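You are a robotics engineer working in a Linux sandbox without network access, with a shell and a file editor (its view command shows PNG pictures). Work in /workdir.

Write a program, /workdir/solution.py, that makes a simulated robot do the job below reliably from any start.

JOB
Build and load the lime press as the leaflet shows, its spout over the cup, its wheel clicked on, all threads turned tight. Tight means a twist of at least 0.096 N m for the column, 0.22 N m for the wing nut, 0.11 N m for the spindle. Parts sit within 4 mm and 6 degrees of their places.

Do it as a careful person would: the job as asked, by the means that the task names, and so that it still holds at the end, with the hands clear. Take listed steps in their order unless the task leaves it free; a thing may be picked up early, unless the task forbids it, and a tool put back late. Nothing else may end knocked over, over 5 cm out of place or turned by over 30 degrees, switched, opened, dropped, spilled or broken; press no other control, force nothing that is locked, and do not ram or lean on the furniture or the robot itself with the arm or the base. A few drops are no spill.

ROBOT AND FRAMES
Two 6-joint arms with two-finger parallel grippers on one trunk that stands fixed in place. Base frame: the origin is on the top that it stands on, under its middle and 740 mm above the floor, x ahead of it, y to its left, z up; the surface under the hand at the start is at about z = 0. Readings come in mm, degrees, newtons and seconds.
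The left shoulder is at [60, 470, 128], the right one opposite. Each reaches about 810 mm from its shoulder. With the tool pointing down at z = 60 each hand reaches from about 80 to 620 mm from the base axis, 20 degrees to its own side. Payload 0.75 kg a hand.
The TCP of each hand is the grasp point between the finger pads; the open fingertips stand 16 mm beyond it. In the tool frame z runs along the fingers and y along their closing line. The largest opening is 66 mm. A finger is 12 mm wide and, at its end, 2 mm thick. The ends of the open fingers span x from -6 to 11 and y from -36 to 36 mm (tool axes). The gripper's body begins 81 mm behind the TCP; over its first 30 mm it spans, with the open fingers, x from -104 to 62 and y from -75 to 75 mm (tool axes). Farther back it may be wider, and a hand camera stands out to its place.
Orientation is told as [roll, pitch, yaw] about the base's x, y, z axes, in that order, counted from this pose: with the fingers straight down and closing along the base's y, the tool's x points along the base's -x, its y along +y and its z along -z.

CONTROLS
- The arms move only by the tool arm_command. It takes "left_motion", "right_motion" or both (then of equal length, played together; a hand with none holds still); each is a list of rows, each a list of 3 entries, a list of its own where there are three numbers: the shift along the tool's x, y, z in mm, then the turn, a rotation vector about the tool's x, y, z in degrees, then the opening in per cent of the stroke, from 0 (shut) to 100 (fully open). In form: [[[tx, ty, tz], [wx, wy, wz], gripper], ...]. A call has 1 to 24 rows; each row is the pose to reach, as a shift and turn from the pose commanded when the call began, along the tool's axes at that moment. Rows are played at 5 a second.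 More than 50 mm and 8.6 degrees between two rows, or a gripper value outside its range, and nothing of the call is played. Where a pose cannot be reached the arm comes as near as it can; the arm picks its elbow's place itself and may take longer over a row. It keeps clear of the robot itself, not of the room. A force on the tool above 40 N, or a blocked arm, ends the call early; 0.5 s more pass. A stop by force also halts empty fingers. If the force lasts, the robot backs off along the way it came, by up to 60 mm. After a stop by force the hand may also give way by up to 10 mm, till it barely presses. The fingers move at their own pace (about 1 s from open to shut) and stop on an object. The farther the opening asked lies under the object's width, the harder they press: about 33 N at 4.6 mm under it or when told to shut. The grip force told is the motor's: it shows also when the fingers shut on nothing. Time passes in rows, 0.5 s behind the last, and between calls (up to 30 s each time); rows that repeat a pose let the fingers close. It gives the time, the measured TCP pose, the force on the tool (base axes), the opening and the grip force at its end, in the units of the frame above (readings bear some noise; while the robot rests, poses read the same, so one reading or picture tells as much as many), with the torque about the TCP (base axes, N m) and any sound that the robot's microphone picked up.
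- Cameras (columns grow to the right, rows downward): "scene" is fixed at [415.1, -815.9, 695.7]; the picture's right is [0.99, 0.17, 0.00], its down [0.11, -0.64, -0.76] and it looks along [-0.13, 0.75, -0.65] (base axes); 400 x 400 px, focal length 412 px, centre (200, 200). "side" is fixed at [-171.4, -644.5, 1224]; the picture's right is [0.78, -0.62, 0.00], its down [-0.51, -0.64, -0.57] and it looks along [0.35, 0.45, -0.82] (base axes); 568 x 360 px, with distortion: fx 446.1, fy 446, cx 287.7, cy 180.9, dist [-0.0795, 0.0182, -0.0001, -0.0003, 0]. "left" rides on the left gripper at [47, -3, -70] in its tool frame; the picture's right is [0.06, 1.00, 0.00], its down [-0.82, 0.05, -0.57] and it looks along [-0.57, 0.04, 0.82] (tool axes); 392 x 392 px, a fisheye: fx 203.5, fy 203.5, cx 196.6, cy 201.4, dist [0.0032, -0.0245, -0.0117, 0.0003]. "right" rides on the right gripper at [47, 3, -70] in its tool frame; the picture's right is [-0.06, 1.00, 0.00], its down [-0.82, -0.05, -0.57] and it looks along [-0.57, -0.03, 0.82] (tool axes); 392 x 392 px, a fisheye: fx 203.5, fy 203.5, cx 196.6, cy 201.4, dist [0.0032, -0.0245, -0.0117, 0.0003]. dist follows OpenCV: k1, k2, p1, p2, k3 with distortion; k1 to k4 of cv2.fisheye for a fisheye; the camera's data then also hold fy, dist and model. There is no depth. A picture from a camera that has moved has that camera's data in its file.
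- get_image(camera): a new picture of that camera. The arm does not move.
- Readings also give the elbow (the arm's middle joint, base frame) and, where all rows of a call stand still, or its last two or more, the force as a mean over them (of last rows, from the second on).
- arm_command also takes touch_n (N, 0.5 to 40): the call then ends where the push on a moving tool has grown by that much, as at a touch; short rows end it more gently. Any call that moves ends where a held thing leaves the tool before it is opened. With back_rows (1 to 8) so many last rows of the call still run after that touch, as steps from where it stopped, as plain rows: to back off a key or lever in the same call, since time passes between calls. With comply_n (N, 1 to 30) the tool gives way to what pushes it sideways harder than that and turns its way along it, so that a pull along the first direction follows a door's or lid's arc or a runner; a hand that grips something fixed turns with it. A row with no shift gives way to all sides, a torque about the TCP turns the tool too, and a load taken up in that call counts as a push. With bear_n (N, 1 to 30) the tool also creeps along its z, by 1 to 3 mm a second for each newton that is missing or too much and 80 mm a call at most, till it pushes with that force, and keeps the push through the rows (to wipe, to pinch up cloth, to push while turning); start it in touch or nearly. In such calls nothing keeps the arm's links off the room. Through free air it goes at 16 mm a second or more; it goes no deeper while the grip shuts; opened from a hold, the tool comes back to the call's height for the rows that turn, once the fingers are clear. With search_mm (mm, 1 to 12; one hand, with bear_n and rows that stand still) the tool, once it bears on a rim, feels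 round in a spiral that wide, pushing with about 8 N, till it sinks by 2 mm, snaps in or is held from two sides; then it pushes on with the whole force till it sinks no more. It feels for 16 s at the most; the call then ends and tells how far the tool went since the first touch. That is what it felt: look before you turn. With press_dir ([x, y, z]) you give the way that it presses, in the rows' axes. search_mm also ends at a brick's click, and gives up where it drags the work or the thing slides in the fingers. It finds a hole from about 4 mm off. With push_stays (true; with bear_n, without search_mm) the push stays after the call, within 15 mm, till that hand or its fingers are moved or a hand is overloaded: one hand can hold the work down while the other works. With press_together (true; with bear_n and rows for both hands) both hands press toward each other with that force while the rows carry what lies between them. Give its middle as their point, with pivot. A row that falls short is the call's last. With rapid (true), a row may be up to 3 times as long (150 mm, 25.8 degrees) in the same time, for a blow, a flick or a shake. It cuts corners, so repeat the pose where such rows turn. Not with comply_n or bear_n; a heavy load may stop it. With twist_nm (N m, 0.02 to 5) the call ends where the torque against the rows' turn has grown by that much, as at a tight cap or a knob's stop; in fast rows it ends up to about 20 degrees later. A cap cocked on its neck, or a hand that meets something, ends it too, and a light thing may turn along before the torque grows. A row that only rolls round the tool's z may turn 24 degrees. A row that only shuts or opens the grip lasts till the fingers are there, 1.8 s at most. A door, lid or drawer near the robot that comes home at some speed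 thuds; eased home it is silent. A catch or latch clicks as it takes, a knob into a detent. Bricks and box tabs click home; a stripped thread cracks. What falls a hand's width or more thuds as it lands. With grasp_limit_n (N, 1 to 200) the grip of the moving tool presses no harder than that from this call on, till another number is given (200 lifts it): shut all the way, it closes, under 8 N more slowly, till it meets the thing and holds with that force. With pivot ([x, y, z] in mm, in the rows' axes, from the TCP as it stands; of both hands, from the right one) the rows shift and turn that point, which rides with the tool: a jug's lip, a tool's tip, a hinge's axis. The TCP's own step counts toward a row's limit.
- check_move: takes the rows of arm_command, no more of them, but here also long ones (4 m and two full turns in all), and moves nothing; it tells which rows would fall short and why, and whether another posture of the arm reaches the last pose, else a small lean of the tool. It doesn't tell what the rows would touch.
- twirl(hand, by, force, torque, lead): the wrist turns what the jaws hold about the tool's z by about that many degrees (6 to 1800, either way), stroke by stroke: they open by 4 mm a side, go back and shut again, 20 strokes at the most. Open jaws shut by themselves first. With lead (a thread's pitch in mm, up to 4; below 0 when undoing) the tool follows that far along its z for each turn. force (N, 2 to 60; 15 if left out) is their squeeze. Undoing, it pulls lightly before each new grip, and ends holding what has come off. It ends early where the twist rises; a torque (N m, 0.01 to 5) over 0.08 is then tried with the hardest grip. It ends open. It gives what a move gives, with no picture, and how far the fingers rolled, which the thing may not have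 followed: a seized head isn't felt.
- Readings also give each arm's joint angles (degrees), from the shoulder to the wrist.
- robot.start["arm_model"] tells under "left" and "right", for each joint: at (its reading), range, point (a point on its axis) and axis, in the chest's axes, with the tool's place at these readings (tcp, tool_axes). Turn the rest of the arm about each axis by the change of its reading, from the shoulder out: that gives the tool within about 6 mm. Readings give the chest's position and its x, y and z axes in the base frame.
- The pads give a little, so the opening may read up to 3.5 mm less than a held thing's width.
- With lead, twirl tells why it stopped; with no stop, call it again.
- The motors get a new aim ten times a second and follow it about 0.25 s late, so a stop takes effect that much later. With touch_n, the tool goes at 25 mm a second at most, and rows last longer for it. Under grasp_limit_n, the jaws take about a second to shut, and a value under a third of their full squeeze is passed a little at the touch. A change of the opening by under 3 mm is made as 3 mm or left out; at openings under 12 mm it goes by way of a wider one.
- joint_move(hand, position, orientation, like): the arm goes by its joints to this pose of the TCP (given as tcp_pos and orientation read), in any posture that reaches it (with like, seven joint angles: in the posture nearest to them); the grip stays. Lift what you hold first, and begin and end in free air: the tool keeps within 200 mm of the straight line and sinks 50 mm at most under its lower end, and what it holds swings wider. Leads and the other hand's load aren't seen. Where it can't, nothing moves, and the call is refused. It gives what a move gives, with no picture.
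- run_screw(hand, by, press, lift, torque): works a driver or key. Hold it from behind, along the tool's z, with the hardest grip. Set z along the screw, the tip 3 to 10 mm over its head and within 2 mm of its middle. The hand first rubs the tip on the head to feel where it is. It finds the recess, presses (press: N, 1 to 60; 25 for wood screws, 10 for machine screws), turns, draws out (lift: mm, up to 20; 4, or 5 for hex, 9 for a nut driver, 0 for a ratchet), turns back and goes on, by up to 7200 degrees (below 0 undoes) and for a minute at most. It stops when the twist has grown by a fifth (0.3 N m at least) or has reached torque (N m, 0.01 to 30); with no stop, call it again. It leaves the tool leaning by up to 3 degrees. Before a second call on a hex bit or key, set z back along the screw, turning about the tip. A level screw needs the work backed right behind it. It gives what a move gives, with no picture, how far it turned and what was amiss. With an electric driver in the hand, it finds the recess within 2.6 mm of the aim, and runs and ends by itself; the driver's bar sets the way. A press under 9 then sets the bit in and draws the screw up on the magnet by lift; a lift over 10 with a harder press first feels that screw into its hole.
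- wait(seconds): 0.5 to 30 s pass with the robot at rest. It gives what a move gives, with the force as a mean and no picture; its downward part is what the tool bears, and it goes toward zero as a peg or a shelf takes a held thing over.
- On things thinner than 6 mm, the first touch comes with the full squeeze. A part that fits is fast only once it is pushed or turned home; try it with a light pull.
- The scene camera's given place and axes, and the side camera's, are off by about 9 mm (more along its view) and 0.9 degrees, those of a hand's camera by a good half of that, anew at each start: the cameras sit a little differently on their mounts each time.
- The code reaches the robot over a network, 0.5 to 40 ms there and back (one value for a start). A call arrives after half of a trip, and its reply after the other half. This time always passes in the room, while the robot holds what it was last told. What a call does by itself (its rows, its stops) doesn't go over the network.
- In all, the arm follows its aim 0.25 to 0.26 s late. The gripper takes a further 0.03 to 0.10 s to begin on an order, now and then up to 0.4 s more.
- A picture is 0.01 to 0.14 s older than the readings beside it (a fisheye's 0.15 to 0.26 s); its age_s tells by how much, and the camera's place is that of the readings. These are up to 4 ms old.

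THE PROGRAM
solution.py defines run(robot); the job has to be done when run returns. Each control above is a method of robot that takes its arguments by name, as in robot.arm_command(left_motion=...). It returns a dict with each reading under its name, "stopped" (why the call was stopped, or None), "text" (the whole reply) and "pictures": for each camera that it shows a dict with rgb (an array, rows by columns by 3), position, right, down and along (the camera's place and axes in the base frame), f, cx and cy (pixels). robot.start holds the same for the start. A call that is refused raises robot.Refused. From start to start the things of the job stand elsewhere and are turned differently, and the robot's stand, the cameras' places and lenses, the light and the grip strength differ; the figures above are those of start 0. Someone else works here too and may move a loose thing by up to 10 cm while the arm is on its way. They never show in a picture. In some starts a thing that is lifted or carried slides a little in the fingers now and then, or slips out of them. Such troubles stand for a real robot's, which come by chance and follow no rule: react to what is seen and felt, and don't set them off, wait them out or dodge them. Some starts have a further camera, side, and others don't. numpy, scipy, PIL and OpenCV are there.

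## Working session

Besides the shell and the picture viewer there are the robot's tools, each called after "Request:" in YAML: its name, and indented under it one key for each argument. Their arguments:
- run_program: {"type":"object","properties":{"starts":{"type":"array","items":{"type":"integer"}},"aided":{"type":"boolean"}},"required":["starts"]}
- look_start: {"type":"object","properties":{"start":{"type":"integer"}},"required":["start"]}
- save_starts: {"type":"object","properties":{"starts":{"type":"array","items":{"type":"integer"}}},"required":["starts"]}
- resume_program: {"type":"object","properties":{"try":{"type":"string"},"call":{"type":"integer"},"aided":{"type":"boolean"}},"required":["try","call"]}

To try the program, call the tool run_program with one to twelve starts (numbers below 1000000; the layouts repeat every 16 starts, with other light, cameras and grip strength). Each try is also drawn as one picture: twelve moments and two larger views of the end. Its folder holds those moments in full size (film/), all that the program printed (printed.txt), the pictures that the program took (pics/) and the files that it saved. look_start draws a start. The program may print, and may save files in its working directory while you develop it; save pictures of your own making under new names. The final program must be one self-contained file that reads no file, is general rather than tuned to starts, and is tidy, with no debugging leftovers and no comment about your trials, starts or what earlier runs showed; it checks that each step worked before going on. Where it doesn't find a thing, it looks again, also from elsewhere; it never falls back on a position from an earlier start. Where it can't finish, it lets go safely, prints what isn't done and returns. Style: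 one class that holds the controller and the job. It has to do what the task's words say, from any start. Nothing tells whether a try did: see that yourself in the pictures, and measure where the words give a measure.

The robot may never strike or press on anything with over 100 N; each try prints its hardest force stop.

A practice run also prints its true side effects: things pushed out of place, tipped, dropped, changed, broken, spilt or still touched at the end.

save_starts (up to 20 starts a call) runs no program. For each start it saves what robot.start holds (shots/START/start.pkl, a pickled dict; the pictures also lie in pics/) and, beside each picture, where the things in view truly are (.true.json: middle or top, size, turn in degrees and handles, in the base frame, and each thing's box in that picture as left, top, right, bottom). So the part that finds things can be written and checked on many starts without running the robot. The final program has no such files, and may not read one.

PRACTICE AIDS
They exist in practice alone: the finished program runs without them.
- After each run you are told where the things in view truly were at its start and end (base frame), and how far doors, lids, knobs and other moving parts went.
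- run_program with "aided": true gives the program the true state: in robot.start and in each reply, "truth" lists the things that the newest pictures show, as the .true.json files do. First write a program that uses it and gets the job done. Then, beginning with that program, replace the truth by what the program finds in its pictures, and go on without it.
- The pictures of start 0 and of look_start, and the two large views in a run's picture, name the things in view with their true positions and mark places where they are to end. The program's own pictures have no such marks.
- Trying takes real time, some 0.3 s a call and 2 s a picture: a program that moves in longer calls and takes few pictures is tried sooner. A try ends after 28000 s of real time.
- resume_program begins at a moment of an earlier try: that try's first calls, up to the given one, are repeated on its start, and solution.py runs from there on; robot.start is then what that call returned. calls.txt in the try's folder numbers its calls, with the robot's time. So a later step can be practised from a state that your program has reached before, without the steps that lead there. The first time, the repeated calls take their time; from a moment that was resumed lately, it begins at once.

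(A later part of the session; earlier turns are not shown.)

```bash
cd /workdir && cat src/d_search.py
```

```text
# ---------------------------------------------------------------- finding parts in pictures

def ramp(values, low, high):
    return np.clip((values - low) / (high - low), 0, 1)


def white_of(views):
    """The colour of a white-grey surface in a camera's pictures, from its least warm bright pixels."""
    colours = np.log(np.vstack([view.rgb[view.blocked == 0] for view in views]) + 4.0)
    level = np.percentile(colours[:, 1], 75)
    colours = colours[(colours[:, 1] > np.median(colours[:, 1])) & (colours.max(1) < np.log(250))]
    warmth = colours[:, 0] - colours[:, 2]
    white = np.median(colours[warmth <= np.percentile(warmth, 8)], 0)
    return np.clip(white - white[1], [-0.08, 0, -0.2], [0.13, 0, 0.05]) + level


def cue_image(view, cue):
    """How much each pixel looks like a material."""
    logs = np.log(cv2.GaussianBlur(view.rgb.astype(np.float32), (0, 0), 0.6) + 4) - view.arm.white.astype(np.float32)
    light = logs[..., 1]
    red, blue = logs[..., 0] - light, logs[..., 2] - light
    neutral = ramp(red - blue, 0.4, 0.24) * ramp(blue - red, 0.4, 0.25)
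    brown = ramp(red - blue, 0.3, 0.45) * ramp(red + blue, 0.25, 0.15) * ramp(red, 0.05, 0.15)
    return dict(blue=ramp(blue - red, 0.2, 0.45), green=ramp(red, 0.06, -0.03) * ramp(blue, -0.2, -0.45),
                red=ramp(red + blue, 0.2, 0.45), brass=ramp(blue + 0.3 * red, -0.38, -0.6) * ramp(red, -0.02, 0.05),
                black=neutral * ramp(light, -0.55, -0.9), steel=neutral * ramp(light, -1.5, -1.1),
                grey=neutral * ramp(light, -0.05, -0.3) * ramp(light, -1.5, -1.1),
                white=neutral * ramp(light, -0.4, -0.15), wood=brown * ramp(light, 0.0, -0.2) * ramp(red + blue, -0.04, -0.1),
                tray=brown * ramp(red + blue, -0.09, -0.04) * ramp(light, -0.05, -0.25))[cue]


GRID_STEP = 2.0
GRID = np.stack(np.meshgrid(np.arange(-60, 640, GRID_STEP), np.arange(-600, 600, GRID_STEP), indexing="ij"), -1)


def plan_view(views, cue, height, window=np.s_[:]):
    """A cue on a level plane, as all views together show it, and how well each place is seen."""
    points = np.dstack([GRID[window], np.full(GRID[window].shape[:2], float(height))])
    total, seen = 0.0, 0.0
    for view in views:
        pixels, ray = project(view, points), view.camera[:3, 3] - points
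        distance = np.linalg.norm(ray, axis=2)
        weight = (sample(view.blocked, pixels, 1) == 0) * ramp(ray[..., 2] / distance, 0.4, 1) ** 2 * (300 / distance) ** 2
        total, seen = total + weight * sample(cue_image(view, cue), pixels), seen + weight
    return (total / (seen + 1e-3)).astype(np.float32), seen


def clear_sight(points, eye, obstacles):
    """Whether each point can be seen from the eye past these (frame, solids)."""
    clear = np.ones(len(points), bool)
    for frame, solids in obstacles:
        local, start = (points - frame[:3, 3]) @ frame[:3, :3], (eye - frame[:3, 3]) @ frame[:3, :3]
        low, high = np.minimum(local.min(0, initial=1e4), start), np.maximum(local.max(0, initial=-1e4), start)
        for body in solids:
            if (body.high > low).all() and (body.low < high).all():
                past = ~hidden(local + 2 * unit(start - local), start, body)
                if body.hollow:
                    radius, floor, top = body.hollow
                    at_top = local + (start - local) * ((top - local[:, 2]) / (start[2] - local[:, 2]))[:, None]
                    past |= (np.hypot(*at_top[:, :2].T) < radius) & (np.hypot(*local[:, :2].T) < radius) & (local[:, 2] > floor - 3)
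                clear &= past
    return clear


def fit_part(form, guess, views, doubt, reaches, wobble=0.12, hiding=()):
    """Lays a shape on its edges in the views. doubt: how far the guess may be off (shift and turn)."""
    middle, gleams = place(guess, form.middle), form.gleams and abs(guess[2, 2]) < 0.5
    hiding = [(inverse(guess) @ frame, solids) for frame, solids in hiding]

    def frame_of(x):
        return moved(swung(guess, middle, x[3:6]), x[:3])

    def frames_of(x):
        frame = frame_of(x)
        return [pose(rotation=turn([*x[6 + 2 * index:][:2], 0])) @ inverse(view.camera) @ frame
                for index, view in enumerate(views)]

    def edges(eye):
        found = gleam(form, eye, guess[2, :3]) if gleams else outline(form, eye)
        clear = clear_sight(found[:, 0], eye, hiding)
        return found[clear] if clear.any() else found

    sights = [Data(lens=view.lens, image=grey_image(view.rgb) if gleams else view.image, blocked=view.blocked, edges=edges)
              for view in views]
    information = np.eye(6 + 2 * len(views)) / (wobble if len(views) > 1 else 0.01) ** 2
    information[:6, :6] = np.diag(np.asarray(doubt, float) ** -2) if np.ndim(doubt) == 1 else np.linalg.inv(doubt)
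    result = fit(sights, frames_of, information, reaches)
    result.frame, result.doubt = frame_of(result.x), np.linalg.inv(result.information)[:6, :6]
    return result


def edges_met(view, field, edges, shifts):
    """How well edge samples, moved by each of the shifts, meet the edges of a view."""
    along = unit(project(view, edges[:, 1]) - project(view, edges[:, 0]))
    direction = np.c_[along[:, 1] ** 2 - along[:, 0] ** 2, -2 * along[:, 0] * along[:, 1]]
    return (sample(field, project(view, edges[:, 0] + shifts[:, None])) * direction).sum((1, 2))


def slopes_met(view, field, edges, shifts):
    """How well a view rises inward at edge samples that are moved by each of the shifts."""
    at = project(view, edges)
    inward = unit(at[:, 1] - at[:, 0])[:, ::-1] * [1, -1]
    inward *= np.sign(((at[:, 2] - at[:, 0]) * inward).sum(1, keepdims=True))
    return (sample(field, project(view, edges[:, 0] + shifts[:, None])) * inward).sum((1, 2))


def search_base(frame, views):
    """The frame at which the base's edges meet most red edges, up to 110 mm and 36 degrees from an earlier one."""
    steps, yaws = np.arange(-111, 112, 3.0), np.arange(-36, 37, 3.0)
    shifts = np.array(list(itertools.product(steps, steps, [0])))
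    scores = np.zeros((len(yaws), len(shifts)))
    for view in views:
        field = slope_field(cv2.GaussianBlur(red_image(view.rgb), (0, 0), 1.2)) * (view.blocked == 0)[..., None]
        for yaw, score in zip(yaws, scores):
            guess = frame @ pose(rotation=turn(Z * yaw))
            score += slopes_met(view, field, place(guess, base_edges(place(inverse(guess), view.camera[:3, 3]))[::2]), shifts)
    yaw, shift = np.unravel_index(scores.argmax(), scores.shape)
    return moved(frame @ pose(rotation=turn(Z * yaws[yaw])), shifts[shift])


def best_shifts(form, guesses, views, span, hiding=(), count=3):
    """The frames near the guesses at which a shape's outline meets most edges; span is the range in x, y, z."""
    axes = [np.arange(-(half // 1.5), half // 1.5 + 1) * 1.5 for half in span]
    shifts = np.array(list(itertools.product(*axes)))
    scores = np.zeros((len(guesses), len(shifts)))
    for view in views:
        eye, field = view.camera[:3, 3], edge_field(view.image) * (view.blocked == 0)[..., None]
        for guess, score in zip(guesses, scores):
            edges = place(guess, outline(form, place(inverse(guess), eye), spacing=0.016))
            edges = edges[clear_sight(edges[:, 0], eye, hiding)]
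            score += edges_met(view, field, edges, shifts) / (len(edges) + 20)
    found = []
    for _ in range(count):
        guess, shift = np.unravel_index(scores.argmax(), scores.shape)
        found.append(moved(guesses[guess], shifts[shift]))
        scores[guess, np.linalg.norm(shifts - shifts[shift], axis=1) < 3.5] = -np.inf
    return found


def refit(form, guesses, views, span, tilt, hiding=(), wobble=0.12):
    """The best fit of a shape near any of the guesses; tilt is how far these may be turned out of level."""
    doubt = (2, 2, min(2.0, span[2] + 0.5), tilt, tilt, 6)
    fits = [fit_part(form, frame, views, doubt, (4, 2.5, 2) if tilt < 2 else (6, 4, 2.5, 2), wobble, hiding)
            for frame in best_shifts(form, guesses, views, span, hiding, 3 if len(guesses) == 1 else 6)]
    return max(fits, key=lambda result: result.support)


def aim_spout(form, frame, views, hiding=()):
    """Fits the pan anew after turning it so that its spout meets most edges."""
    guesses = [frame @ pose(rotation=turn(Z * yaw)) for yaw in np.arange(0, 360, 1.5)]
    scores = np.zeros(len(guesses))
    for view in views:
        field = edge_field(view.image) * (view.blocked == 0)[..., None]
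        for index, guess in enumerate(guesses):
            eye = place(inverse(guess), view.camera[:3, 3])
            edges = line_edges(hull(form.solids[2].corners, eye), form.solids[2].centre, eye, spacing=0.006)
            edges = place(guess, edges[~hidden(edges[:, 0], eye, form.solids[0])])
            scores[index] += edges_met(view, field, edges, np.zeros((1, 3)))[0] - 0.1 * len(edges)
    best = guesses[np.argmax(scores + 0.5 * (np.roll(scores, 1) + np.roll(scores, -1)))]
    return fit_part(form, best, views, (1, 1, 0.5, 0.3, 0.3, 2), (2.5, 2), hiding=hiding)


def lying_steel(form, frame, views, floors, hiding=(), span=13.5, yaws=range(0, 360, 8)):
    """The pose of a steel part on its side, found by its grey bands; floors are what it may lie on."""
    fields = [slope_field(grey_image(view.rgb)) * (view.blocked == 0)[..., None] for view in views]

    def match(guess, shifts):
        total = 0.0
        for view, field in zip(views, fields):
            eye = view.camera[:3, 3]
            edges = place(guess, gleam(form, place(inverse(guess), eye), guess[2, :3], 0.016))
            edges = edges[clear_sight(edges[:, 0], eye, hiding)]
            total += slopes_met(view, field, edges, shifts) / (len(edges) + 10)
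        return total / len(views)

    steps = np.arange(-span, span + 1, 1.5)
    shifts, fits = np.array(list(itertools.product(steps, steps, [0]))), []
    for tilt, height in form.rests:
        middle = np.r_[place(frame, form.middle)[:2], height]
        guesses = [pose(middle - axes @ form.middle, axes) for yaw in yaws for axes in [turn(Z * yaw) @ turn(Y * tilt)]]
        scores = np.array([match(guess, shifts) for guess in guesses])
        guess, shift = np.unravel_index(scores.argmax(), scores.shape)
        result = fit_part(form, moved(guesses[guess], shifts[shift]), views, (2, 2, 0.7, 0.7, 0.7, 5), (4, 2.5, 2), hiding=hiding)
        points = place(result.frame, surface_points(form.solids))
        along = (points - result.frame[:3, 3]) @ result.frame[:3, 2] / form.height
        gaps = [abs(distance_to(floors, points[end])) for end in (along < 0.5, along > 0.5)]
        result.support = match(result.frame, np.zeros((1, 3)))[0] - 0.15 - 0.1 * ramp(max(gaps), 2, 5)
        fits.append(result)
    return max(fits, key=lambda result: result.support)


def levelled(form, frame):
    axes = turn(Z * heading(frame[:3, 0])) @ turn(X * 180 * (frame[2, 2] < 0))
    return pose(place(frame, form.middle) - axes @ form.middle, axes)


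def spun(form, frame):
    """A frame at all those turns about its axis that are hard to tell from afar."""
    return [frame @ pose(rotation=turn(Z * yaw)) for yaw in range(0, 180 if form.cue == "brass" else 1, 15)]


def rest_near(form, frame, views, floors, hiding=(), span=9):
    """The pose in which a loose part rests, found anew round an earlier estimate."""
    middle, axis = place(frame, form.middle), frame[:3, 2]
    if abs(axis[2]) < 0.6 and form.rests:
        return lying_steel(form, frame, views, floors, hiding)
    if form.height > 100:
        return refit(form, [pose(middle - form.middle)], views, (span + 4, span + 4, 3), 0.4, hiding)
    if abs(axis[2]) < 0.6:
        even = swung(frame, middle, turn_vector(turn_onto(frame[:3, 0], unit(frame[:3, 0] * [1, 1, 0])))) if form.period else frame
        guesses = [swung(swung(even, middle, axis * roll), middle, Z * yaw)
                   for roll in ((-17, 0, 17) if form.period else (0,)) for yaw in range(0, 360, 15)]
        rough = best_shifts(form, guesses, views, (4.5, 4.5, 3), hiding, 4)
        return refit(form, rough + [frame], views, (span, span, 4.5), 6, hiding)
    level = levelled(form, frame)
    result = refit(form, [frame] + spun(form, level), views, (span, span, 6), 6, hiding)
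    if result.support < 0.6:
        tipped = [swung(level, middle, turn(Z * side) @ X * 15) for side in range(0, 360, 45)]
        result = max(result, refit(form, tipped, views, (span + 4, span + 4, 7.5), 6, hiding), key=lambda each: each.support)
    flat = refit(form, [levelled(form, result.frame)], views, (3, 3, 3), 0.4, hiding)
    if flat.support > 0.9 * result.support:
        result = flat
    return aim_spout(form, result.frame, views, hiding) if form.period == 360 else result


def evidence(result):
    return (result.support - 0.3) * result.count


def rest_anyhow(form, point, views, floors, hiding):
    """The likeliest of all poses in which a part can come to rest on a floor near a point of it."""
    fits = []
    for tilt in (0, *form.lies):
        yaws = range(0, (360 if tilt % 180 else form.period) or 1, 15)
        guesses = [pose(point, turn(Z * yaw)) @ resting(form, tilt) for yaw in yaws]
        fits.append(rest_near(form, best_shifts(form, guesses, views, (12, 12, 1.5), hiding, 1)[0], views, floors, hiding, 4.5))
    return max(fits, key=evidence)


def colour_match(form, frame, views):
    """How much of a shape's own material the views show inside its outline."""
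    values = []
    for view in views:
        inside = paint(np.zeros_like(view.blocked), view.lens, inverse(view.camera) @ frame, form.marks)
        values.append(cue_image(view, form.cue)[(inside > 0) & (view.blocked == 0)])
    values = np.hstack(values)
    return float(values.mean()) if len(values) else 0.0


def find_patch(views, cue, height, closing, free=lambda point: True):
    """The frame of the largest oblong of a material, with x along its long side."""
    window = np.s_[::2, ::2]
    patch = (plan_view(views, cue, height, window)[0] > 0.45).astype(np.uint8)
    patch = cv2.morphologyEx(patch, cv2.MORPH_OPEN, np.ones((3, 3), np.uint8))
    patch = cv2.morphologyEx(patch, cv2.MORPH_CLOSE, np.ones((closing, closing), np.uint8))
    patch = cv2.morphologyEx(patch, cv2.MORPH_OPEN, np.ones((11, 11), np.uint8))
    count, labels = cv2.connectedComponents(patch)
    patches = [GRID[window][labels == label] for label in range(1, count)]
    patches = [points for points in patches if len(points) > 1000 and free(np.r_[points.mean(0), height])]
    if not patches:
        return None
    points = max(patches, key=len)
    centre, size, yaw = cv2.minAreaRect(points.astype(np.float32))
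    return pose([*centre, 0], turn(Z * (yaw + 90 * (size[0] < size[1]))))


def resting(form, tilt):
    """The shape on a floor at height 0, its middle over the origin; when tilted its top points along x."""
    axes = turn(Y * tilt) @ turn(Z * 90 * (tilt % 180 > 0))
    low = min((body.corners @ axes[2]).min() for body in form.solids)
    return pose(-axes @ form.middle * [1, 1, 0] - Z * low, axes)


def laid(form, frame, point, yaw):
    """A frame turned to a yaw and set to rest on a level floor, its middle over the point and any wings level."""
    lying, axes = abs(frame[2, 2]) < 0.6, frame[:3, :3]
    axes = turn(Z * (yaw - heading(axes[:, 2 if lying else 0]))) @ axes
    axes = turn_onto(axes[:, 2], turn(Z * yaw) @ turn(Y * (form.lies[0] if lying else 0)) @ Z) @ axes
    if form.period:
        axes = turn_onto(axes[:, 0], unit(axes[:, 0] * [1, 1, 0])) @ axes
    low = min((body.corners @ axes[2]).min() for body in form.solids)
    return pose(point - axes @ form.middle * [1, 1, 0] - Z * low, axes)


def likely_places(form, views, tilts, levels):
    """Poses at which the shape's material stands out from its surroundings, as (contrast, frame)."""
    found = []
    for tilt, floor in itertools.product(tilts, levels):
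        rest = resting(form, tilt)
        marks = [place(rest, body.corners) for body in (form.solids if tilt else form.marks)]
        plan, seen = plan_view(views, form.cue, floor + np.vstack(marks)[:, 2].mean() + 2)
        period = 360 if tilt % 180 else form.period
        yaws = np.arange(0, period, 15) if period else [0]
        half = int(np.abs(np.vstack(marks)[:, :2]).max() / GRID_STEP) + 8
        scores = []
        for yaw in yaws:
            inside = np.zeros((2 * half + 1,) * 2, np.uint8)
            for mark in marks:
                cells = (mark @ turn(Z * yaw).T)[:, 1::-1] / GRID_STEP + half
                cv2.fillConvexPoly(inside, cv2.convexHull(np.round(cells * 4).astype(np.int32)), 1, shift=2)
            around = grown(inside, 5) - grown(inside, 1)
            scores.append(cv2.filter2D(plan, -1, inside / inside.sum() - around / around.sum(), borderType=cv2.BORDER_REPLICATE))
        score = np.max(scores, 0) * (seen > 0.15)
        for _ in range(14):
            cell = np.unravel_index(score.argmax(), score.shape)
            if score[cell] > 0.1:
                yaw = yaws[np.argmax([each[cell] for each in scores])]
                found.append((score[cell], pose([*GRID[cell], floor], turn(Z * yaw)) @ rest))
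            cv2.circle(score, (int(cell[1]), int(cell[0])), int(0.6 * half), 0, -1)
    return sorted(found, key=lambda entry: -entry[0])


def best_views(form, frame, views, count):
    """Those views that show most of a shape, and largest."""
    def worth(view):
        points = place(frame, np.vstack([body.corners for body in form.marks]))
        free = (sample(view.blocked, project(view, points), 1) == 0).mean()
        return free ** 2 / norm(points.mean(0) - view.camera[:3, 3]) if free > 0.4 else 0
    return [view for view in sorted(views, key=worth, reverse=True)[:count] if worth(view) > 0]


def masked(view, known):
    """A view with these (frame, solids) left out."""
    cover = np.zeros_like(view.blocked)
    for frame, solids in known:
        paint(cover, view.lens, inverse(view.camera) @ frame, solids)
    return Data(**{**vars(view), "blocked": view.blocked | grown(cover, 2)})


def relief(obstacles):
    """The height of the uppermost of these (frame, solids) over each point of the grid."""
    heights = np.zeros(GRID.shape[:2], np.float32)
    for frame, solids in obstacles:
        for body in solids:
            corners, normals = place(frame, body.corners)[:, :2], body.faces[:, :3] @ frame[:3, :3].T
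            under = ((GRID >= corners.min(0)) & (GRID <= corners.max(0))).all(2)
            rise = np.where(np.abs(normals[:, 2]) < 1e-6, 1e-6, normals[:, 2])
            levels = (normals @ frame[:3, 3] - body.faces[:, 3] - GRID[under] @ normals[:, :2].T) / rise
            top, bottom = levels[:, rise > 0].min(1), levels[:, rise < 0].max(1)
            heights[under] = np.maximum(heights[under], top * (top > bottom))
    return heights


def let_down(form, heights, places, axes):
    """Lets a round shape down onto a relief; gives the heights of its middle, and whether it would stay so."""
    rims = [[(side * body.high[0], z) for side, z in zip((-1, 1, 1, -1), np.repeat([body.low[2], body.high[2]], 2))] for body in form.solids]
    profile = np.vstack([np.linspace(a, b, int(norm(np.subtract(a, b)) / 9) + 2) for rim in rims for a, b in zip(rim, rim[1:])])
    across, along = np.float32(profile - form.middle[1:]).T
    sine, cosine = np.float32([np.hypot(*axes[:, :2].T), axes[:, 2]])[..., None]
    out, up = along * sine + across * cosine, along * cosine - across * sine
    cells = (np.float32(places[:, None, :2] - GRID[0, 0]) + out[..., None] * np.float32(unit(axes[:, None, :2]))) / GRID_STEP
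    needed = sample(heights, cells[..., ::-1]) - up
    touching = needed > needed.max(1, keepdims=True) - 4
    return needed.max(1), (touching & (out > -3)).any(1) & (touching & (out < 3)).any(1)


def random_rests(form, heights, places, chance, count=50000):
    """The middles and axes of poses, drawn at random, in which a round shape rests on a relief."""
    places, lowest = chance.choice(places, count) + chance.uniform(-1, 1, (count, 2)), -0.42 if form.height > 100 else -1
    tilts = np.where(chance.random(count) < 0.1, np.radians(chance.choice([0.5, *form.lies], count)), np.arccos(chance.uniform(lowest, 1, count)))
    yaws = chance.uniform(0, 2 * np.pi, count)
    axes = np.c_[np.sin(tilts) * np.cos(yaws), np.sin(tilts) * np.sin(yaws), np.cos(tilts)]
    levels, stays = let_down(form, heights, places, axes)
    return np.c_[places, levels][stays], axes[stays]


def outline_template(form, slant, distance):
    """The edges of a round shape seen at a slant to its axis, and their weights on its two sides.

    Edges that run on past its ends count against it.
    """
    edges = outline(form, form.middle + turn(Y * slant) @ Z * distance, spacing=0.035)
    sides = edges[np.abs(edges[:, 1, 2] - edges[:, 0, 2]) > 0.29]
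    beyond = np.vstack([sides + Z * 30, sides - Z * 30])
    both = np.vstack([edges, beyond[np.linalg.norm(beyond[:, None, 0] - edges[:, 0], axis=2).min(1) > 6]])
    weights = np.where(np.arange(len(both)) < len(edges), 1, -0.7) / (len(edges) / 2 + 3)
    return np.float32(both[:, :2] - form.middle), np.float32([weights * (both[:, 0, 1] > 0), weights * (both[:, 0, 1] <= 0)]).T


def shows(view, points):
    return (sample(view.blocked, project(view, points), 1) == 0) & (np.linalg.norm(points - view.camera[:3, 3], axis=-1) < 480)


def outline_scores(templates, views, fields, middles, axes):
    """How well both sides of a round shape's outline meet the edges in those views that show it."""
    total, count = np.zeros((len(middles), 2)), np.zeros(len(middles))
    for view, field in zip(views, fields):
        rays, shown = unit(view.camera[:3, 3] - middles), shows(view, middles)
        across = unit(np.cross(axes, rays))
        frames = np.float32(np.stack([np.cross(across, axes), across, axes], 1) @ view.camera[:3, :3])
        seen_at = np.float32(place(inverse(view.camera), middles))
        slants = np.round(np.degrees(np.arccos((axes * rays).sum(1).clip(-1, 1))) / 10)
        for slant, (edges, weights) in enumerate(templates):
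            chosen = shown & (slants == slant)
            at, on = (to_pixels(view.lens, edges[:, end] @ frames[chosen] + seen_at[chosen, None]) for end in (0, 1))
            (x, y), met = np.moveaxis(unit(on - at), 2, 0), sample(field, at)
            met = met[..., 0] * (y * y - x * x) - 2 * met[..., 1] * x * y
            total[chosen] += np.where(weights.sum(1) < 0, met.clip(0), met) @ weights
        count += shown
    return (0.7 * total.min(1) + 0.3 * total.mean(1)) / np.maximum(count + 0.5, 2.5)


def strange_edges(view, obstacles, weakening):
    """The edges in a view, less those round these (frame, solids) and weakened on the leaflet's print."""
    rims, print_ = np.zeros_like(view.blocked), np.zeros_like(view.blocked)
    for frame, solids in obstacles:
        for body in solids:
            cover = paint(np.zeros_like(rims), view.lens, inverse(view.camera) @ frame, [body])
            rims |= grown(cover, 3) & grown(1 - cover, 3)
            print_ |= cover * (body is LEAFLET.solids[0])
    return edge_field(view.image) * np.float32((view.blocked == 0) * (1 - 0.7 * rims) * (1 - weakening * print_))[..., None]


def outlined_places(form, views, obstacles, near=None):
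    """Poses in which a round shape may rest on the obstacles and its outline meets most edges, as (score, frame)."""
    chance, heights = np.random.default_rng(0), relief(obstacles)
    wanted = np.any([shows(view, np.dstack([GRID, heights + 20])) for view in views], 0) & (heights < 150) & (np.abs(GRID[..., 1]) < 560)
    places = GRID[wanted] if near is None else near[:2] + chance.uniform(-30, 30, (12000, 2))
    templates = [outline_template(form, slant, 280 if near is None else 200) for slant in range(0, 181, 10)]
    fields = [strange_edges(view, obstacles, 0.35 if near is None else 0.1) for view in views]
    batches = [random_rests(form, heights, places, chance) for _ in range(len(places) // 2000 + 1)]
    for blur, keep, spread in ((2.0, 1500, 3), (1.2, 600, 2), (0.6, 400, 1.2), (0.6, 400, 0.8), (0.6, 400, 0)):
        blurred = [cv2.GaussianBlur(field, (0, 0), blur) for field in fields]
        scores = np.hstack([outline_scores(templates, views, blurred, *batch) for batch in batches])
        middles, axes = (np.vstack(each) for each in zip(*batches))
        odd = np.abs(np.degrees(np.arccos(axes[:, 2:].clip(-1, 1))) - [0, *form.lies]).min(1)
        scores *= 1 - 0.2 * ramp(odd, 3, 12) * (near is None)
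        if spread < 3:
            scores *= 1 - 0.35 * ramp(np.abs(middles[:, 2] - let_down(form, heights, middles, axes)[0]), 4, 14)
        best = np.argsort(-scores)[:20 * keep]
        cells = np.round(np.c_[middles[best] / 12, axes[best] * form.height / 24])
        best = best[np.sort(np.unique(cells, axis=0, return_index=True)[1])][:keep]
        aside, tipped, along = chance.normal(0, spread, (3, 30, len(best), 3)) * (np.arange(30) > 0)[:, None, None]
        batches = [((middles[best] + aside + axes[best] * along[..., :1] * form.height / 80).reshape(-1, 3),
                    unit(axes[best] + tipped * 2 / form.height).reshape(-1, 3))]
    found = []
    for score, middle, axis in zip(scores[best], middles[best], axes[best]):
        axis = unit(axis) * (np.sign(axis[2]) if form.hollow else 1)
        if all(norm(place(other, form.middle) - middle) > 25 or (near is not None and other[:3, 2] @ axis < 0) for _, other in found):
            found.append((score, pose(middle - axis * form.height / 2, turn_onto(Z, axis))))
    return found


def rest_freely(form, point, views, obstacles):
    """The pose of a round part that may lean on other things, found anew round a point."""
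    fits = []
    for score, frame in outlined_places(form, views, obstacles, point)[:3]:
        result = fit_part(form, frame, views, (2, 2, 2, 2, 2, 2), (4, 2.5, 2), hiding=obstacles)
        DEBUG and print("    free", place(result.frame, form.middle), result.frame[:3, 2].round(2).tolist(), "score %.2f support %.2f" % (score, result.support))
        result.support = 0.5 * result.support + score
        fits.append(result)
    return max(fits, key=lambda result: result.support)


def sightings(form, views, tilts, levels, free, floors):
    """Poses at free places that show both the material and the outline of a shape, the best match first."""
    found = []
    places = [entry for entry in likely_places(form, views, tilts, levels) if free(place(entry[1], form.middle))]
    for contrast, frame in places[:8]:
        showing = best_views(form, frame, views, 3)
        if not showing:
            continue
        if form.rests and abs(frame[2, 2]) < 0.6:
            yaws = heading(frame[:3, 2]) + np.array([-10, 0, 10, 170, 180, 190])
            result = lying_steel(form, frame, showing, floors, span=15, yaws=yaws)
        else:
            result = refit(form, [frame], showing, (9, 9, 7.5), 2 if form.height > 100 else 7, wobble=0.25)
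        if free(place(result.frame, form.middle)):
            found.append((contrast + 1.5 * result.support, result.frame))
    return [frame for _, frame in sorted(found, key=lambda entry: -entry[0])]
```

```bash
cd /workdir && cat src/m_motion.py src/n_sight.py src/o_stock.py
```

```text
class Trouble(Exception):
    """A step has not come out as it should."""


class Missing(Trouble):
    """A part is nowhere to be seen."""


ARM_DOUBT = np.array([1.2, 0.7, 0.7, 2, 2, 2, 4, 4, 5, 0.5, 0.5, 0.5])
POSTURE_DOUBT = 0.1
STOCK = ("crossbar", "column", "column", "cup", "lime", "lime", "plunger", "wheel", "disc", "pan", "basket", "nut", "nut",
         "washer", "washer", "spindle")


class LimePress:
    def __init__(self, robot):
        self.robot = robot
        self.reply = robot.start
        self.arms = {}
        for index, hand in enumerate(HANDS):
            picture = robot.start["pictures"][hand]
            left, _, right = np.linalg.svd(np.array([picture[key] for key in ("right", "down", "along")]).T)
            self.arms[hand] = Data(
                name=hand, side=1 - 2 * index, errors=slice(12 * index, 12 * index + 12),
                shoulder=np.round(robot.start["chest position"]) + robot.start["arm_model"][hand]["point"][1],
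                lens=Data(f=picture["f"], centre=np.array([picture["cx"], picture["cy"]]), dist=picture["dist"]),
                mount=inverse(self.read_pose(hand)) @ pose(picture["position"], left @ right),
                play=np.zeros(6), white=None, local=np.zeros(6), opening=OPEN, load=None, hold=None, grip=None)
        self.errors = np.zeros(27)
        self.doubt = np.diag(np.r_[ARM_DOUBT, ARM_DOUBT, 15, 15, 4] ** 2)
        self.base_guess = self.busy = None
        self.drift = np.eye(4)
        self.clicked = self.started = False
        self.boards, self.parts = {}, []

    # ------------------------------------------------------------ where the arms are

    def read_pose(self, hand):
        roll, pitch, yaw = self.reply[hand + "_orientation"]
        return pose(self.reply[hand + "_tcp_pos"], turn(Z * yaw) @ turn(Y * pitch) @ turn(X * roll) @ DOWN)

    def read_joints(self, arm):
        return joints_for(arm.shoulder, self.read_pose(arm.name))

    def offsets(self, arm):
        return self.errors[arm.errors][:6] + arm.local

    def joints(self, arm):
        return self.read_joints(arm) + self.offsets(arm)

    def tool(self, arm):
        return forward(arm.shoulder, self.joints(arm))

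    def width(self, arm):
        return self.reply[arm.name + "_grip_width"]

    def base(self, errors=None):
        x, y, yaw = (self.errors if errors is None else errors)[24:]
        return nudged(self.base_guess, np.array([x, y, 0, 0, 0, yaw]))

    def press(self):
        """The frame of the base, drifted to where the last look at the crossbar has shown it."""
        return self.drift @ self.base()

    def pressed(self, arm):
        """Whether the force on the tool is more than the joints' friction feigns."""
        return norm(self.reply[arm.name + "_ft_force"]) > 14

    # ------------------------------------------------------------ moving

    def send(self, arm, rows, **options):
        rows = [[row[:3, 3].tolist(), turn_vector(row[:3, :3]).tolist(), arm.opening / OPEN * 100] for row in rows]
        self.reply = self.robot.arm_command(**{arm.name + "_motion": rows}, **options)
        self.clicked |= any(sound in str(self.reply.get("heard")) for sound in ("snap", "click"))
        if arm.load and (self.width(arm) < arm.grip.width - 4.5 or "left the tool" in str(self.reply["stopped"])):
            self.lose(arm)
        return not self.reply["stopped"] and "out of reach" not in self.reply["text"]

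    def lose(self, arm):
        """Notes that the load has fallen: back to where it came from, onto its seat or somewhere under the hand."""
        part, middle = arm.load, place(self.tool(arm) @ arm.hold, arm.load.shape.middle)
        back = (place(part.source, part.shape.middle) - middle) * [1, 1, 0]
        part.hints = [frame for frame, near in ((self.goal(part), 60), (part.source, 150)) if norm((frame[:3, 3] - middle)[:2]) < near]
        part.frame, part.fallen = pose([*middle[:2], 5] + back * min(1.0, 70 / (norm(back) + 1))), True
        arm.load = arm.hold = None
        arm.play = -sag(arm.shoulder, self.read_joints(arm))
        raise Trouble(f"the {part.kind} has slipped out of the fingers")

    def run_joints(self, arm, track, contact=False, **options):
        """Follows joint angles, leading each joint by its sag and by the play that friction causes."""
        last, play = self.read_joints(arm), arm.play
        aims = [forward(arm.shoulder, last + sag(arm.shoulder, last) + play)]
        limit = 3 if options.get("rapid") else 1
        for q in np.array(track) - self.offsets(arm):
            play = play + (np.sign(q - last) * JOINT_PLAY - play) * ramp(np.abs(q - last), 0.015, 0.045)
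            last, aim = q, q + sag(arm.shoulder, q) + play
            before = aims[-1]
            step = difference(forward(arm.shoulder, aim), before)
            count = int(max(norm(step[:3]) / 49, norm(step[3:]) / 8.4) / limit) + 1
            aims += [nudged(before, step * (index + 1) / count) for index in range(count)]
        for first in range(0, len(aims) - 1, 24):
            arrived = self.send(arm, [inverse(aims[first]) @ row for row in aims[first + 1:first + 25]], **options)
            if not arrived:
                break
        now = self.read_joints(arm)
        lead = aim - now - sag(arm.shoulder, now)
        if not arrived:
            arm.play = -sag(arm.shoulder, now) if self.reply["stopped"] else np.zeros(6)
        else:
            arm.play = lead if contact or self.pressed(arm) else np.clip(lead, -1.15 * JOINT_PLAY, 1.15 * JOINT_PLAY)
        return arrived

    def paced(self, arm, joints_at, pace, ease=True):
        """Rows along a way, none longer than pace, the last ones shorter."""
        samples = [forward(arm.shoulder, joints_at(part)) for part in np.linspace(0, 1, 9)]
        steps = np.array([difference(b, a) for a, b in zip(samples, samples[1:])])
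        count = 8 * max(np.linalg.norm(steps[:, :3], axis=1).max() / pace,
                        np.linalg.norm(steps[:, 3:], axis=1).max() / min(15.0, pace / 3))
        parts = list(np.linspace(0, 1, int(count) + 2)[1:])
        if ease:
            parts[-1:] = [1 - 0.4 / len(parts), 1 - 0.12 / len(parts), 1]
        return [joints_at(part) for part in parts]

    def slide(self, arm, goal, pace=20.0, **options):
        """Moves the tool on a straight line."""
        start = self.tool(arm)
        step = difference(goal, start)
        track = self.paced(arm, lambda part: joints_for(arm.shoulder, nudged(start, step * part)), pace)
        return self.run_joints(arm, track, **options)

    def grip(self, arm, width, **options):
        arm.opening = float(np.clip(width, 0, OPEN))
        self.send(arm, [np.eye(4)], **options)

    # ------------------------------------------------------------ finding a way

    def furniture(self):
        """The mast, the boards and the base with the leaflet behind it, each as (frame, solids), its flat plate first."""
        found = [(np.eye(4), MAST)] + [(board.frame, board.shape.solids) for board in self.boards.values()]
        return found + ([] if self.base_guess is None else [(self.base(), BASE.solids + LEAFLET.solids)])

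    def placed(self, without=()):
        return [(part.frame, part.shape.solids) for part in self.parts
                if part.frame is not None and not any(part is other for other in without)]

    def obstacles(self, without=()):
        return self.furniture() + self.placed(without)

    def clearance(self, arm, q, obstacles, carried):
        """The room around the hand, the forearm and the carried points (tool axes) at these joint angles."""
        elbow, wrist, _, tool = arm_frames(arm.shoulder, q)
        points = place(tool, np.vstack([HAND_POINTS, carried]))
        forearm = np.linspace(wrist, elbow, 20) - Z * 32
        beside, above = np.linalg.norm(points[:, :2] - arm.shoulder[:2], axis=1) - 100, points[:, 2] - 80
        own = min(np.hypot(beside.clip(0), above.clip(0)).min() - 5, distance_to_link(points, arm.shoulder, elbow) - 35)
        return min(distance_to(obstacles, np.vstack([points, forearm])), points[:, 2].min(), own)

    def allowed(self, arm, tool):
        """Asks the robot whether it lets the arm come so near to its own body."""
        if norm((tool[:3, 3] - arm.shoulder)[:2]) > 330:
            return True
        q = joints_for(arm.shoulder, tool) - self.offsets(arm)
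        row = inverse(self.read_pose(arm.name)) @ forward(arm.shoulder, q + sag(arm.shoulder, q))
        rows = [[row[:3, 3].tolist(), turn_vector(row[:3, :3]).tolist(), 100]]
        return "no clear posture" not in self.robot.check_move(**{arm.name + "_motion": rows})["text"]

    def carried_points(self, arm):
        points = finger_points(self.width(arm))
        return np.vstack([points, place(arm.hold, surface_points(arm.load.shape.solids))]) if arm.load else points

    def raised(self, arm, frame, height, pull):
        """Joint angles for a pose lifted to a height and pulled towards the shoulder, as far as the reach demands."""
        inward = unit((arm.shoulder - frame[:3, 3]) * [1, 1, 0])
        pull = min(pull, max(0.0, norm((arm.shoulder - frame[:3, 3])[:2]) - 280))
        frame = moved(frame, Z * max(0.0, height - frame[2, 3]) + inward * pull)
        for _ in range(20):
            if norm(frame[:3, 3] - HAND_LENGTH * frame[:3, 2] - arm.shoulder) < 597:
                break
            frame = moved(frame, inward * 8)
        return np.clip(joints_for(arm.shoulder, frame), *JOINT_LIMITS)

    def span(self, arm, a, b):
        """The length of the way between two postures."""
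        return max(norm(forward(arm.shoulder, a)[:3, 3] - forward(arm.shoulder, b)[:3, 3]), 2.5 * np.abs(a - b).max())

    def find_route(self, arm, goal):
        """The postures along the shortest arch that leaves room all round; if none does, the best one is bent until it does."""
        obstacles, carried = self.obstacles([arm.load]), self.carried_points(arm)
        ends = [self.joints(arm), joints_for(arm.shoulder, goal)]
        frames = [forward(arm.shoulder, q) for q in ends]
        wanted = [min(30.0, self.clearance(arm, q, obstacles, carried)) - 1.5 for q in ends]

        def spans(route):
            return [self.span(arm, a, b) for a, b in zip(route, route[1:])]

        def cost_of(route, bound):
            total = cost = sum(spans(route))
            for a, b, span, gone in zip(route, route[1:], spans(route), np.cumsum([0] + spans(route))):
                count = int(span / 14) + 1
                for part in (np.arange(count) + 0.5) / count:
                    if cost >= bound:
                        return cost
                    at = gone + part * span
                    need = min(30.0, wanted[0] + 0.15 * at, wanted[1] + 0.15 * (total - at))
                    room = self.clearance(arm, a + part * (b - a), obstacles, carried)
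                    cost += 0.5 * max(0.0, need - room) ** 2 + 3000 * (room < min(4.0, need))
            return cost

        arches = [[ends[0], *(self.raised(arm, frame, height, pull) for frame in frames), ends[1]] for pull in (0, 70, 160)
                  for height in min(frame[2, 3] for frame in frames) + np.array([20, 50, 90, 130, 180, 240])]
        routes, best, least = sorted([ends] + arches, key=lambda route: sum(spans(route))), None, np.inf
        chance = np.random.default_rng(int(self.reply["time"]))
        for index in range(300):
            if index < len(routes):
                route = routes[index]
            elif least > sum(spans(best)) + 400:
                bends = best[1:-1] or ends
                route = [ends[0], *(np.clip(q + chance.normal(0, chance.choice([0, 3, 8]), 6), *JOINT_LIMITS) for q in bends), ends[1]]
            else:
                break
            cost = cost_of(route, least)
            if cost < least:
                best, least = route, cost
        if least > 3000:
            raise Trouble(f"the {arm.name} arm finds no free way")
        return best

    def travel(self, arm, goal, pace=48.0):
        """Takes the hand to a pose, round all that is in the way."""
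        if self.busy not in (None, arm):
            self.park(self.busy)
        self.busy, arm.local = arm, np.zeros(6)
        route, track = self.find_route(arm, goal), []
        for a, b in zip(route, route[1:]):
            if b is route[-1] or self.span(arm, a, b) > 1:
                track += self.paced(arm, lambda part: a + part * (b - a), pace, ease=b is route[-1])
        if not self.run_joints(arm, track, rapid=True) and norm(self.tool(arm)[:3, 3] - goal[:3, 3]) > 12:
            raise Trouble(f"the {arm.name} arm has been stopped on its way")

    def facing(self, arm, azimuth, radius, height, lean=0.0, roll=0.0):
        """A pose given from the arm's shoulder, with the azimuth counted towards the other arm."""
        yaw = -arm.side * azimuth
        position = arm.shoulder * [1, 1, 0] + turn(Z * yaw) @ [radius, 0, height]
        return pose(position, tool_axes(yaw + roll, lean))

    def park(self, arm):
        self.travel(arm, self.facing(arm, 10, 270, 230))
        self.busy = None

    # ------------------------------------------------------------ looking

    def look(self, arm):
        self.reply = self.robot.wait(seconds=0.5)
        rgb = self.robot.get_image(camera=arm.name)["pictures"][arm.name]["rgb"]
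        view = Data(arm=arm, lens=arm.lens, rgb=rgb, image=colour_image(rgb), joints=self.read_joints(arm),
                    width=self.width(arm), local=arm.local)
        return self.aligned(view)

    def camera(self, view, errors, local):
        own = errors[view.arm.errors]
        return forward(view.arm.shoulder, view.joints + own[:6] + local) @ nudged(view.arm.mount, own[6:])

    def aligned(self, view):
        """Brings a view's camera pose and the mask of its own gripper up to date."""
        view.camera = self.camera(view, self.errors, view.local)
        view.mount = nudged(view.arm.mount, self.errors[view.arm.errors][6:])
        view.blocked = grown(gripper_mask(view.lens, view.mount, view.width, view.rgb.shape[:2]), 3)
        return view

    def learn_mount(self, arm, views):
        """Finds how the camera sits on the gripper from the outlines of the fingers."""
        sights = [Data(lens=arm.lens, image=dark_image(view.rgb), blocked=0 * view.blocked,
                       edges=lambda eye, width=view.width: finger_edges(width)) for view in views]
        prior = np.diag(ARM_DOUBT[6:] ** -2)
        result = fit(sights, lambda x: [inverse(nudged(arm.mount, x))] * len(views), prior, (30, 20, 12, 6, 3, 2))
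        if result.support > 0.4:
            own = slice(arm.errors.start + 6, arm.errors.stop)
            self.errors[own] = result.x
            self.doubt[own, own] = np.linalg.inv(result.information) + np.diag([0.2, 0.2, 0.5, 0.1, 0.1, 0.1]) ** 2

    def learn_from_base(self, view, reaches=(6, 4, 2.5), hiding=()):
        """Refines the errors of the arm and the place of the base from the base's edges in a view.

        Tells whether the base has been found, or None if too little of it shows.
        """
        blocked = self.aligned(view).blocked.copy()
        for frame, solids in hiding:
            paint(blocked, view.lens, inverse(view.camera) @ frame, solids)
        information = np.eye(33) / POSTURE_DOUBT ** 2
        information[:27, :27] = np.linalg.inv(self.doubt)

        def frames_of(x):
            errors = self.errors + x[:27]
            return [inverse(self.camera(view, errors, x[27:])) @ self.base(errors)]

        sight = Data(lens=view.lens, image=red_image(view.rgb), blocked=grown(blocked, 3), edges=base_edges)
        result = fit([sight], frames_of, information, reaches)
        if result.count < 30 or result.support < 0.45:
            return False if result.count > 60 and result.support < 0.3 else None
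        self.errors = self.errors + result.x[:27]
        self.doubt = np.linalg.inv(result.information)[:27, :27]
        view.local = result.x[27:]
        self.aligned(view)
        self.follow_base()
        return True

    def follow_base(self):
        for part in self.parts:
            if part.seat is not None:
                part.frame = self.press() @ part.seat

    def survey(self, arm, shift=0):
        """Views of the arm's half of the table."""
        views = []
        for azimuth, radius, lean in ((48, 440, 8), (46, 290, 0), (14, 290, 0), (20, 440, 5)):
            with contextlib.suppress(Trouble):
                self.travel(arm, self.facing(arm, azimuth + shift, radius, 245, lean))
                views.append(self.look(arm))
        return views

    def look_round(self, shift):
        return [view for arm in self.arms.values() for view in self.survey(arm, shift)]

    def viewpoint(self, target, yaw, lean, distance):
        """The tool pose that shows a point at this distance from the camera, clear of the fingers."""
        axes = tool_axes(yaw, lean)
        return pose(target - axes @ ([47, 0, -70] + distance * unit([-0.3, 0, 1])), axes)

    def calibrate(self):
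        """Looks the table over, finds the base and learns from it how far the arms' readings are off."""
        left, right = self.arms.values()
        views = []
        for arm in (left, right):
            own = self.survey(arm)
            self.learn_mount(arm, own)
            arm.white = white_of([self.aligned(view) for view in own])
            views += own
        patch = find_patch(views, "red", PLATE_TOP, 4)
        if patch is None:
            patch = find_patch(views + self.look_round(15), "red", PLATE_TOP, 8)
        if patch is None:
            raise Trouble("the base is not to be seen")
        self.place_base(pose(patch[:3, 3], turn(Z * wrap(heading(patch[:3, 1]), 180))))
        for arm in (right, left):
            for roll, lean, distance in ((0, 12, 300), (55, 10, 280), (0, 30, 300)):
                views.append(self.view_base(arm, roll, lean, distance, 225))
            self.park(arm)
        for view in views[:8]:
            self.learn_from_base(view, (10, 6, 4, 2.5))
        return [self.aligned(view) for view in views]

    def find_base_again(self, arm):
        """Looks at the base from farther off and, where it has been moved, takes up its new place."""
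        views, self.drift = [], np.eye(4)
        self.doubt[24:, 24:] += np.diag([10, 10, 4]) ** 2
        for roll in (0, 40, -40):
            views.append(self.view_base(arm, roll, 15, 330, 280))
            if sum(bool(view.fitted) for view in views) > 1:
                return
        before = self.base_guess, self.errors.copy(), self.doubt.copy()
        self.place_base(search_base(self.base(), views))
        if sum(bool(self.learn_from_base(view, (10, 6, 4, 2.5), self.in_view())) for view in views) < 2:
            self.base_guess, self.errors, self.doubt = before
            self.follow_base()

    def place_base(self, guess):
        """Starts from a rough guess of the base's place."""
        self.base_guess, self.errors[24:], self.doubt[24:], self.doubt[:, 24:] = guess, 0, 0, 0
        self.doubt[24:, 24:] = np.diag([15, 15, 4]) ** 2
        self.follow_base()

    def view_base(self, arm, roll, lean, distance, lowest):
        middle = place(self.base(), [0, 0, PLATE_TOP])
        azimuth = heading(middle - arm.shoulder)
        goal = self.viewpoint(middle, azimuth - arm.side * roll, lean, distance)
        goal = moved(goal, Z * max(0.0, lowest - goal[2, 3]))
        while reach_to_spare(arm.shoulder, goal) < 5 and norm((goal[:3, 3] - arm.shoulder)[:2]) > 350:
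            goal = moved(goal, turn(Z * azimuth) @ X * -10)
        self.travel(arm, goal)
        view = self.look(arm)
        view.fitted = self.learn_from_base(view, (22, 14, 8, 5, 3, 2.5), self.in_view() if self.started else ())
        return view

    # ------------------------------------------------------------ finding the parts

    def take_stock(self, views):
        """Notes where the boards and all parts lie."""
        for kind, form, closing in (("board", BOARD, 4), ("tray", TRAY, 11)):
            patch = find_patch(views, form.cue, 10, closing, self.is_free)
            if patch is not None:
                guesses = [patch @ pose(rotation=turn(Z * yaw)) for yaw in (0, 90, 180, 270)]
                fits = [fit_part(form, guess, best_views(form, guess, views, 4), (10, 10, 0.3, 0.1, 0.1, 4),
                                 (12, 8, 4, 2.5), 0.25) for guess in guesses]
                self.boards[kind] = Data(frame=max(fits, key=lambda result: result.support).frame, shape=form)
        for kind in STOCK:
            part = Data(kind=kind, shape=SHAPES[kind], frame=None, site=None, seat=None, source=None, hints=None,
                        misses=[], failures=[], fallen=False, attempt=0)
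            self.parts.append(part)
            part.frame = next(iter(self.spot(part, views)), None)

    def is_free(self, point, part=None):
        """Whether a loose part may lie here: not under the leaflet, within the press or within another part."""
        x, y, z = place(inverse(self.base()), point)
        x -= 0.55 * max(0.0, z - 20)
        others = self.placed([part]) + [(self.base(), BASE.solids[1:] if part and part.fallen else BASE.solids)]
        return (not (x > 186 and abs(y) < 212 + 35 * (x > 200)) and distance_to(others, point[None]) > 3
                and all(norm(point[:2] - arm.shoulder[:2]) > 105 for arm in self.arms.values())
                and point[0] > (-50 if self.started else 70) and abs(point[1]) < 590 and norm(point[:2]) > 70
                and not (part and sum(norm(point - miss) < 15 for miss in part.misses) > 1))

    def spot(self, part, views):
        """The free places at which the views may show a part, the likeliest first."""
        if not views:
            return []
        form = part.shape
        known, outlined = self.placed([part]) + [(self.base(), BASE.solids[part.fallen and form.cue != "red":])], []
        if part.fallen and (form.faint or form.gleams):
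            found = outlined_places(form, [masked(view, known) for view in views], self.obstacles([part]))
            outlined = [frame for _, frame in found if self.is_free(place(frame, form.middle), part)]
            if form.faint:
                return outlined
        known.append((self.base(), LEAFLET.solids))
        if form.cue == "steel" and "board" in self.boards:
            known.append((self.boards["board"].frame, BOARD.solids))
        views = [masked(view, known) for view in views]
        tilts = form.lies if part.kind == "spindle" else (0, *form.lies[:part.fallen or part.kind == "nut"])
        levels = (5, 20) if part.fallen else (20,) if part.kind == "washer" else (5,)
        frames = sightings(form, views, tilts, levels, lambda point: self.is_free(point, part), self.floors())
        if part.kind == "column" and "tray" in self.boards:
            stands = [pose(point) for point in place(self.boards["tray"].frame, COLUMN_PLACES)]
            frames = [frame for frame in stands if self.is_free(place(frame, form.middle), part)] + frames
        return frames[:2] + outlined[:1] + frames[2:]
```

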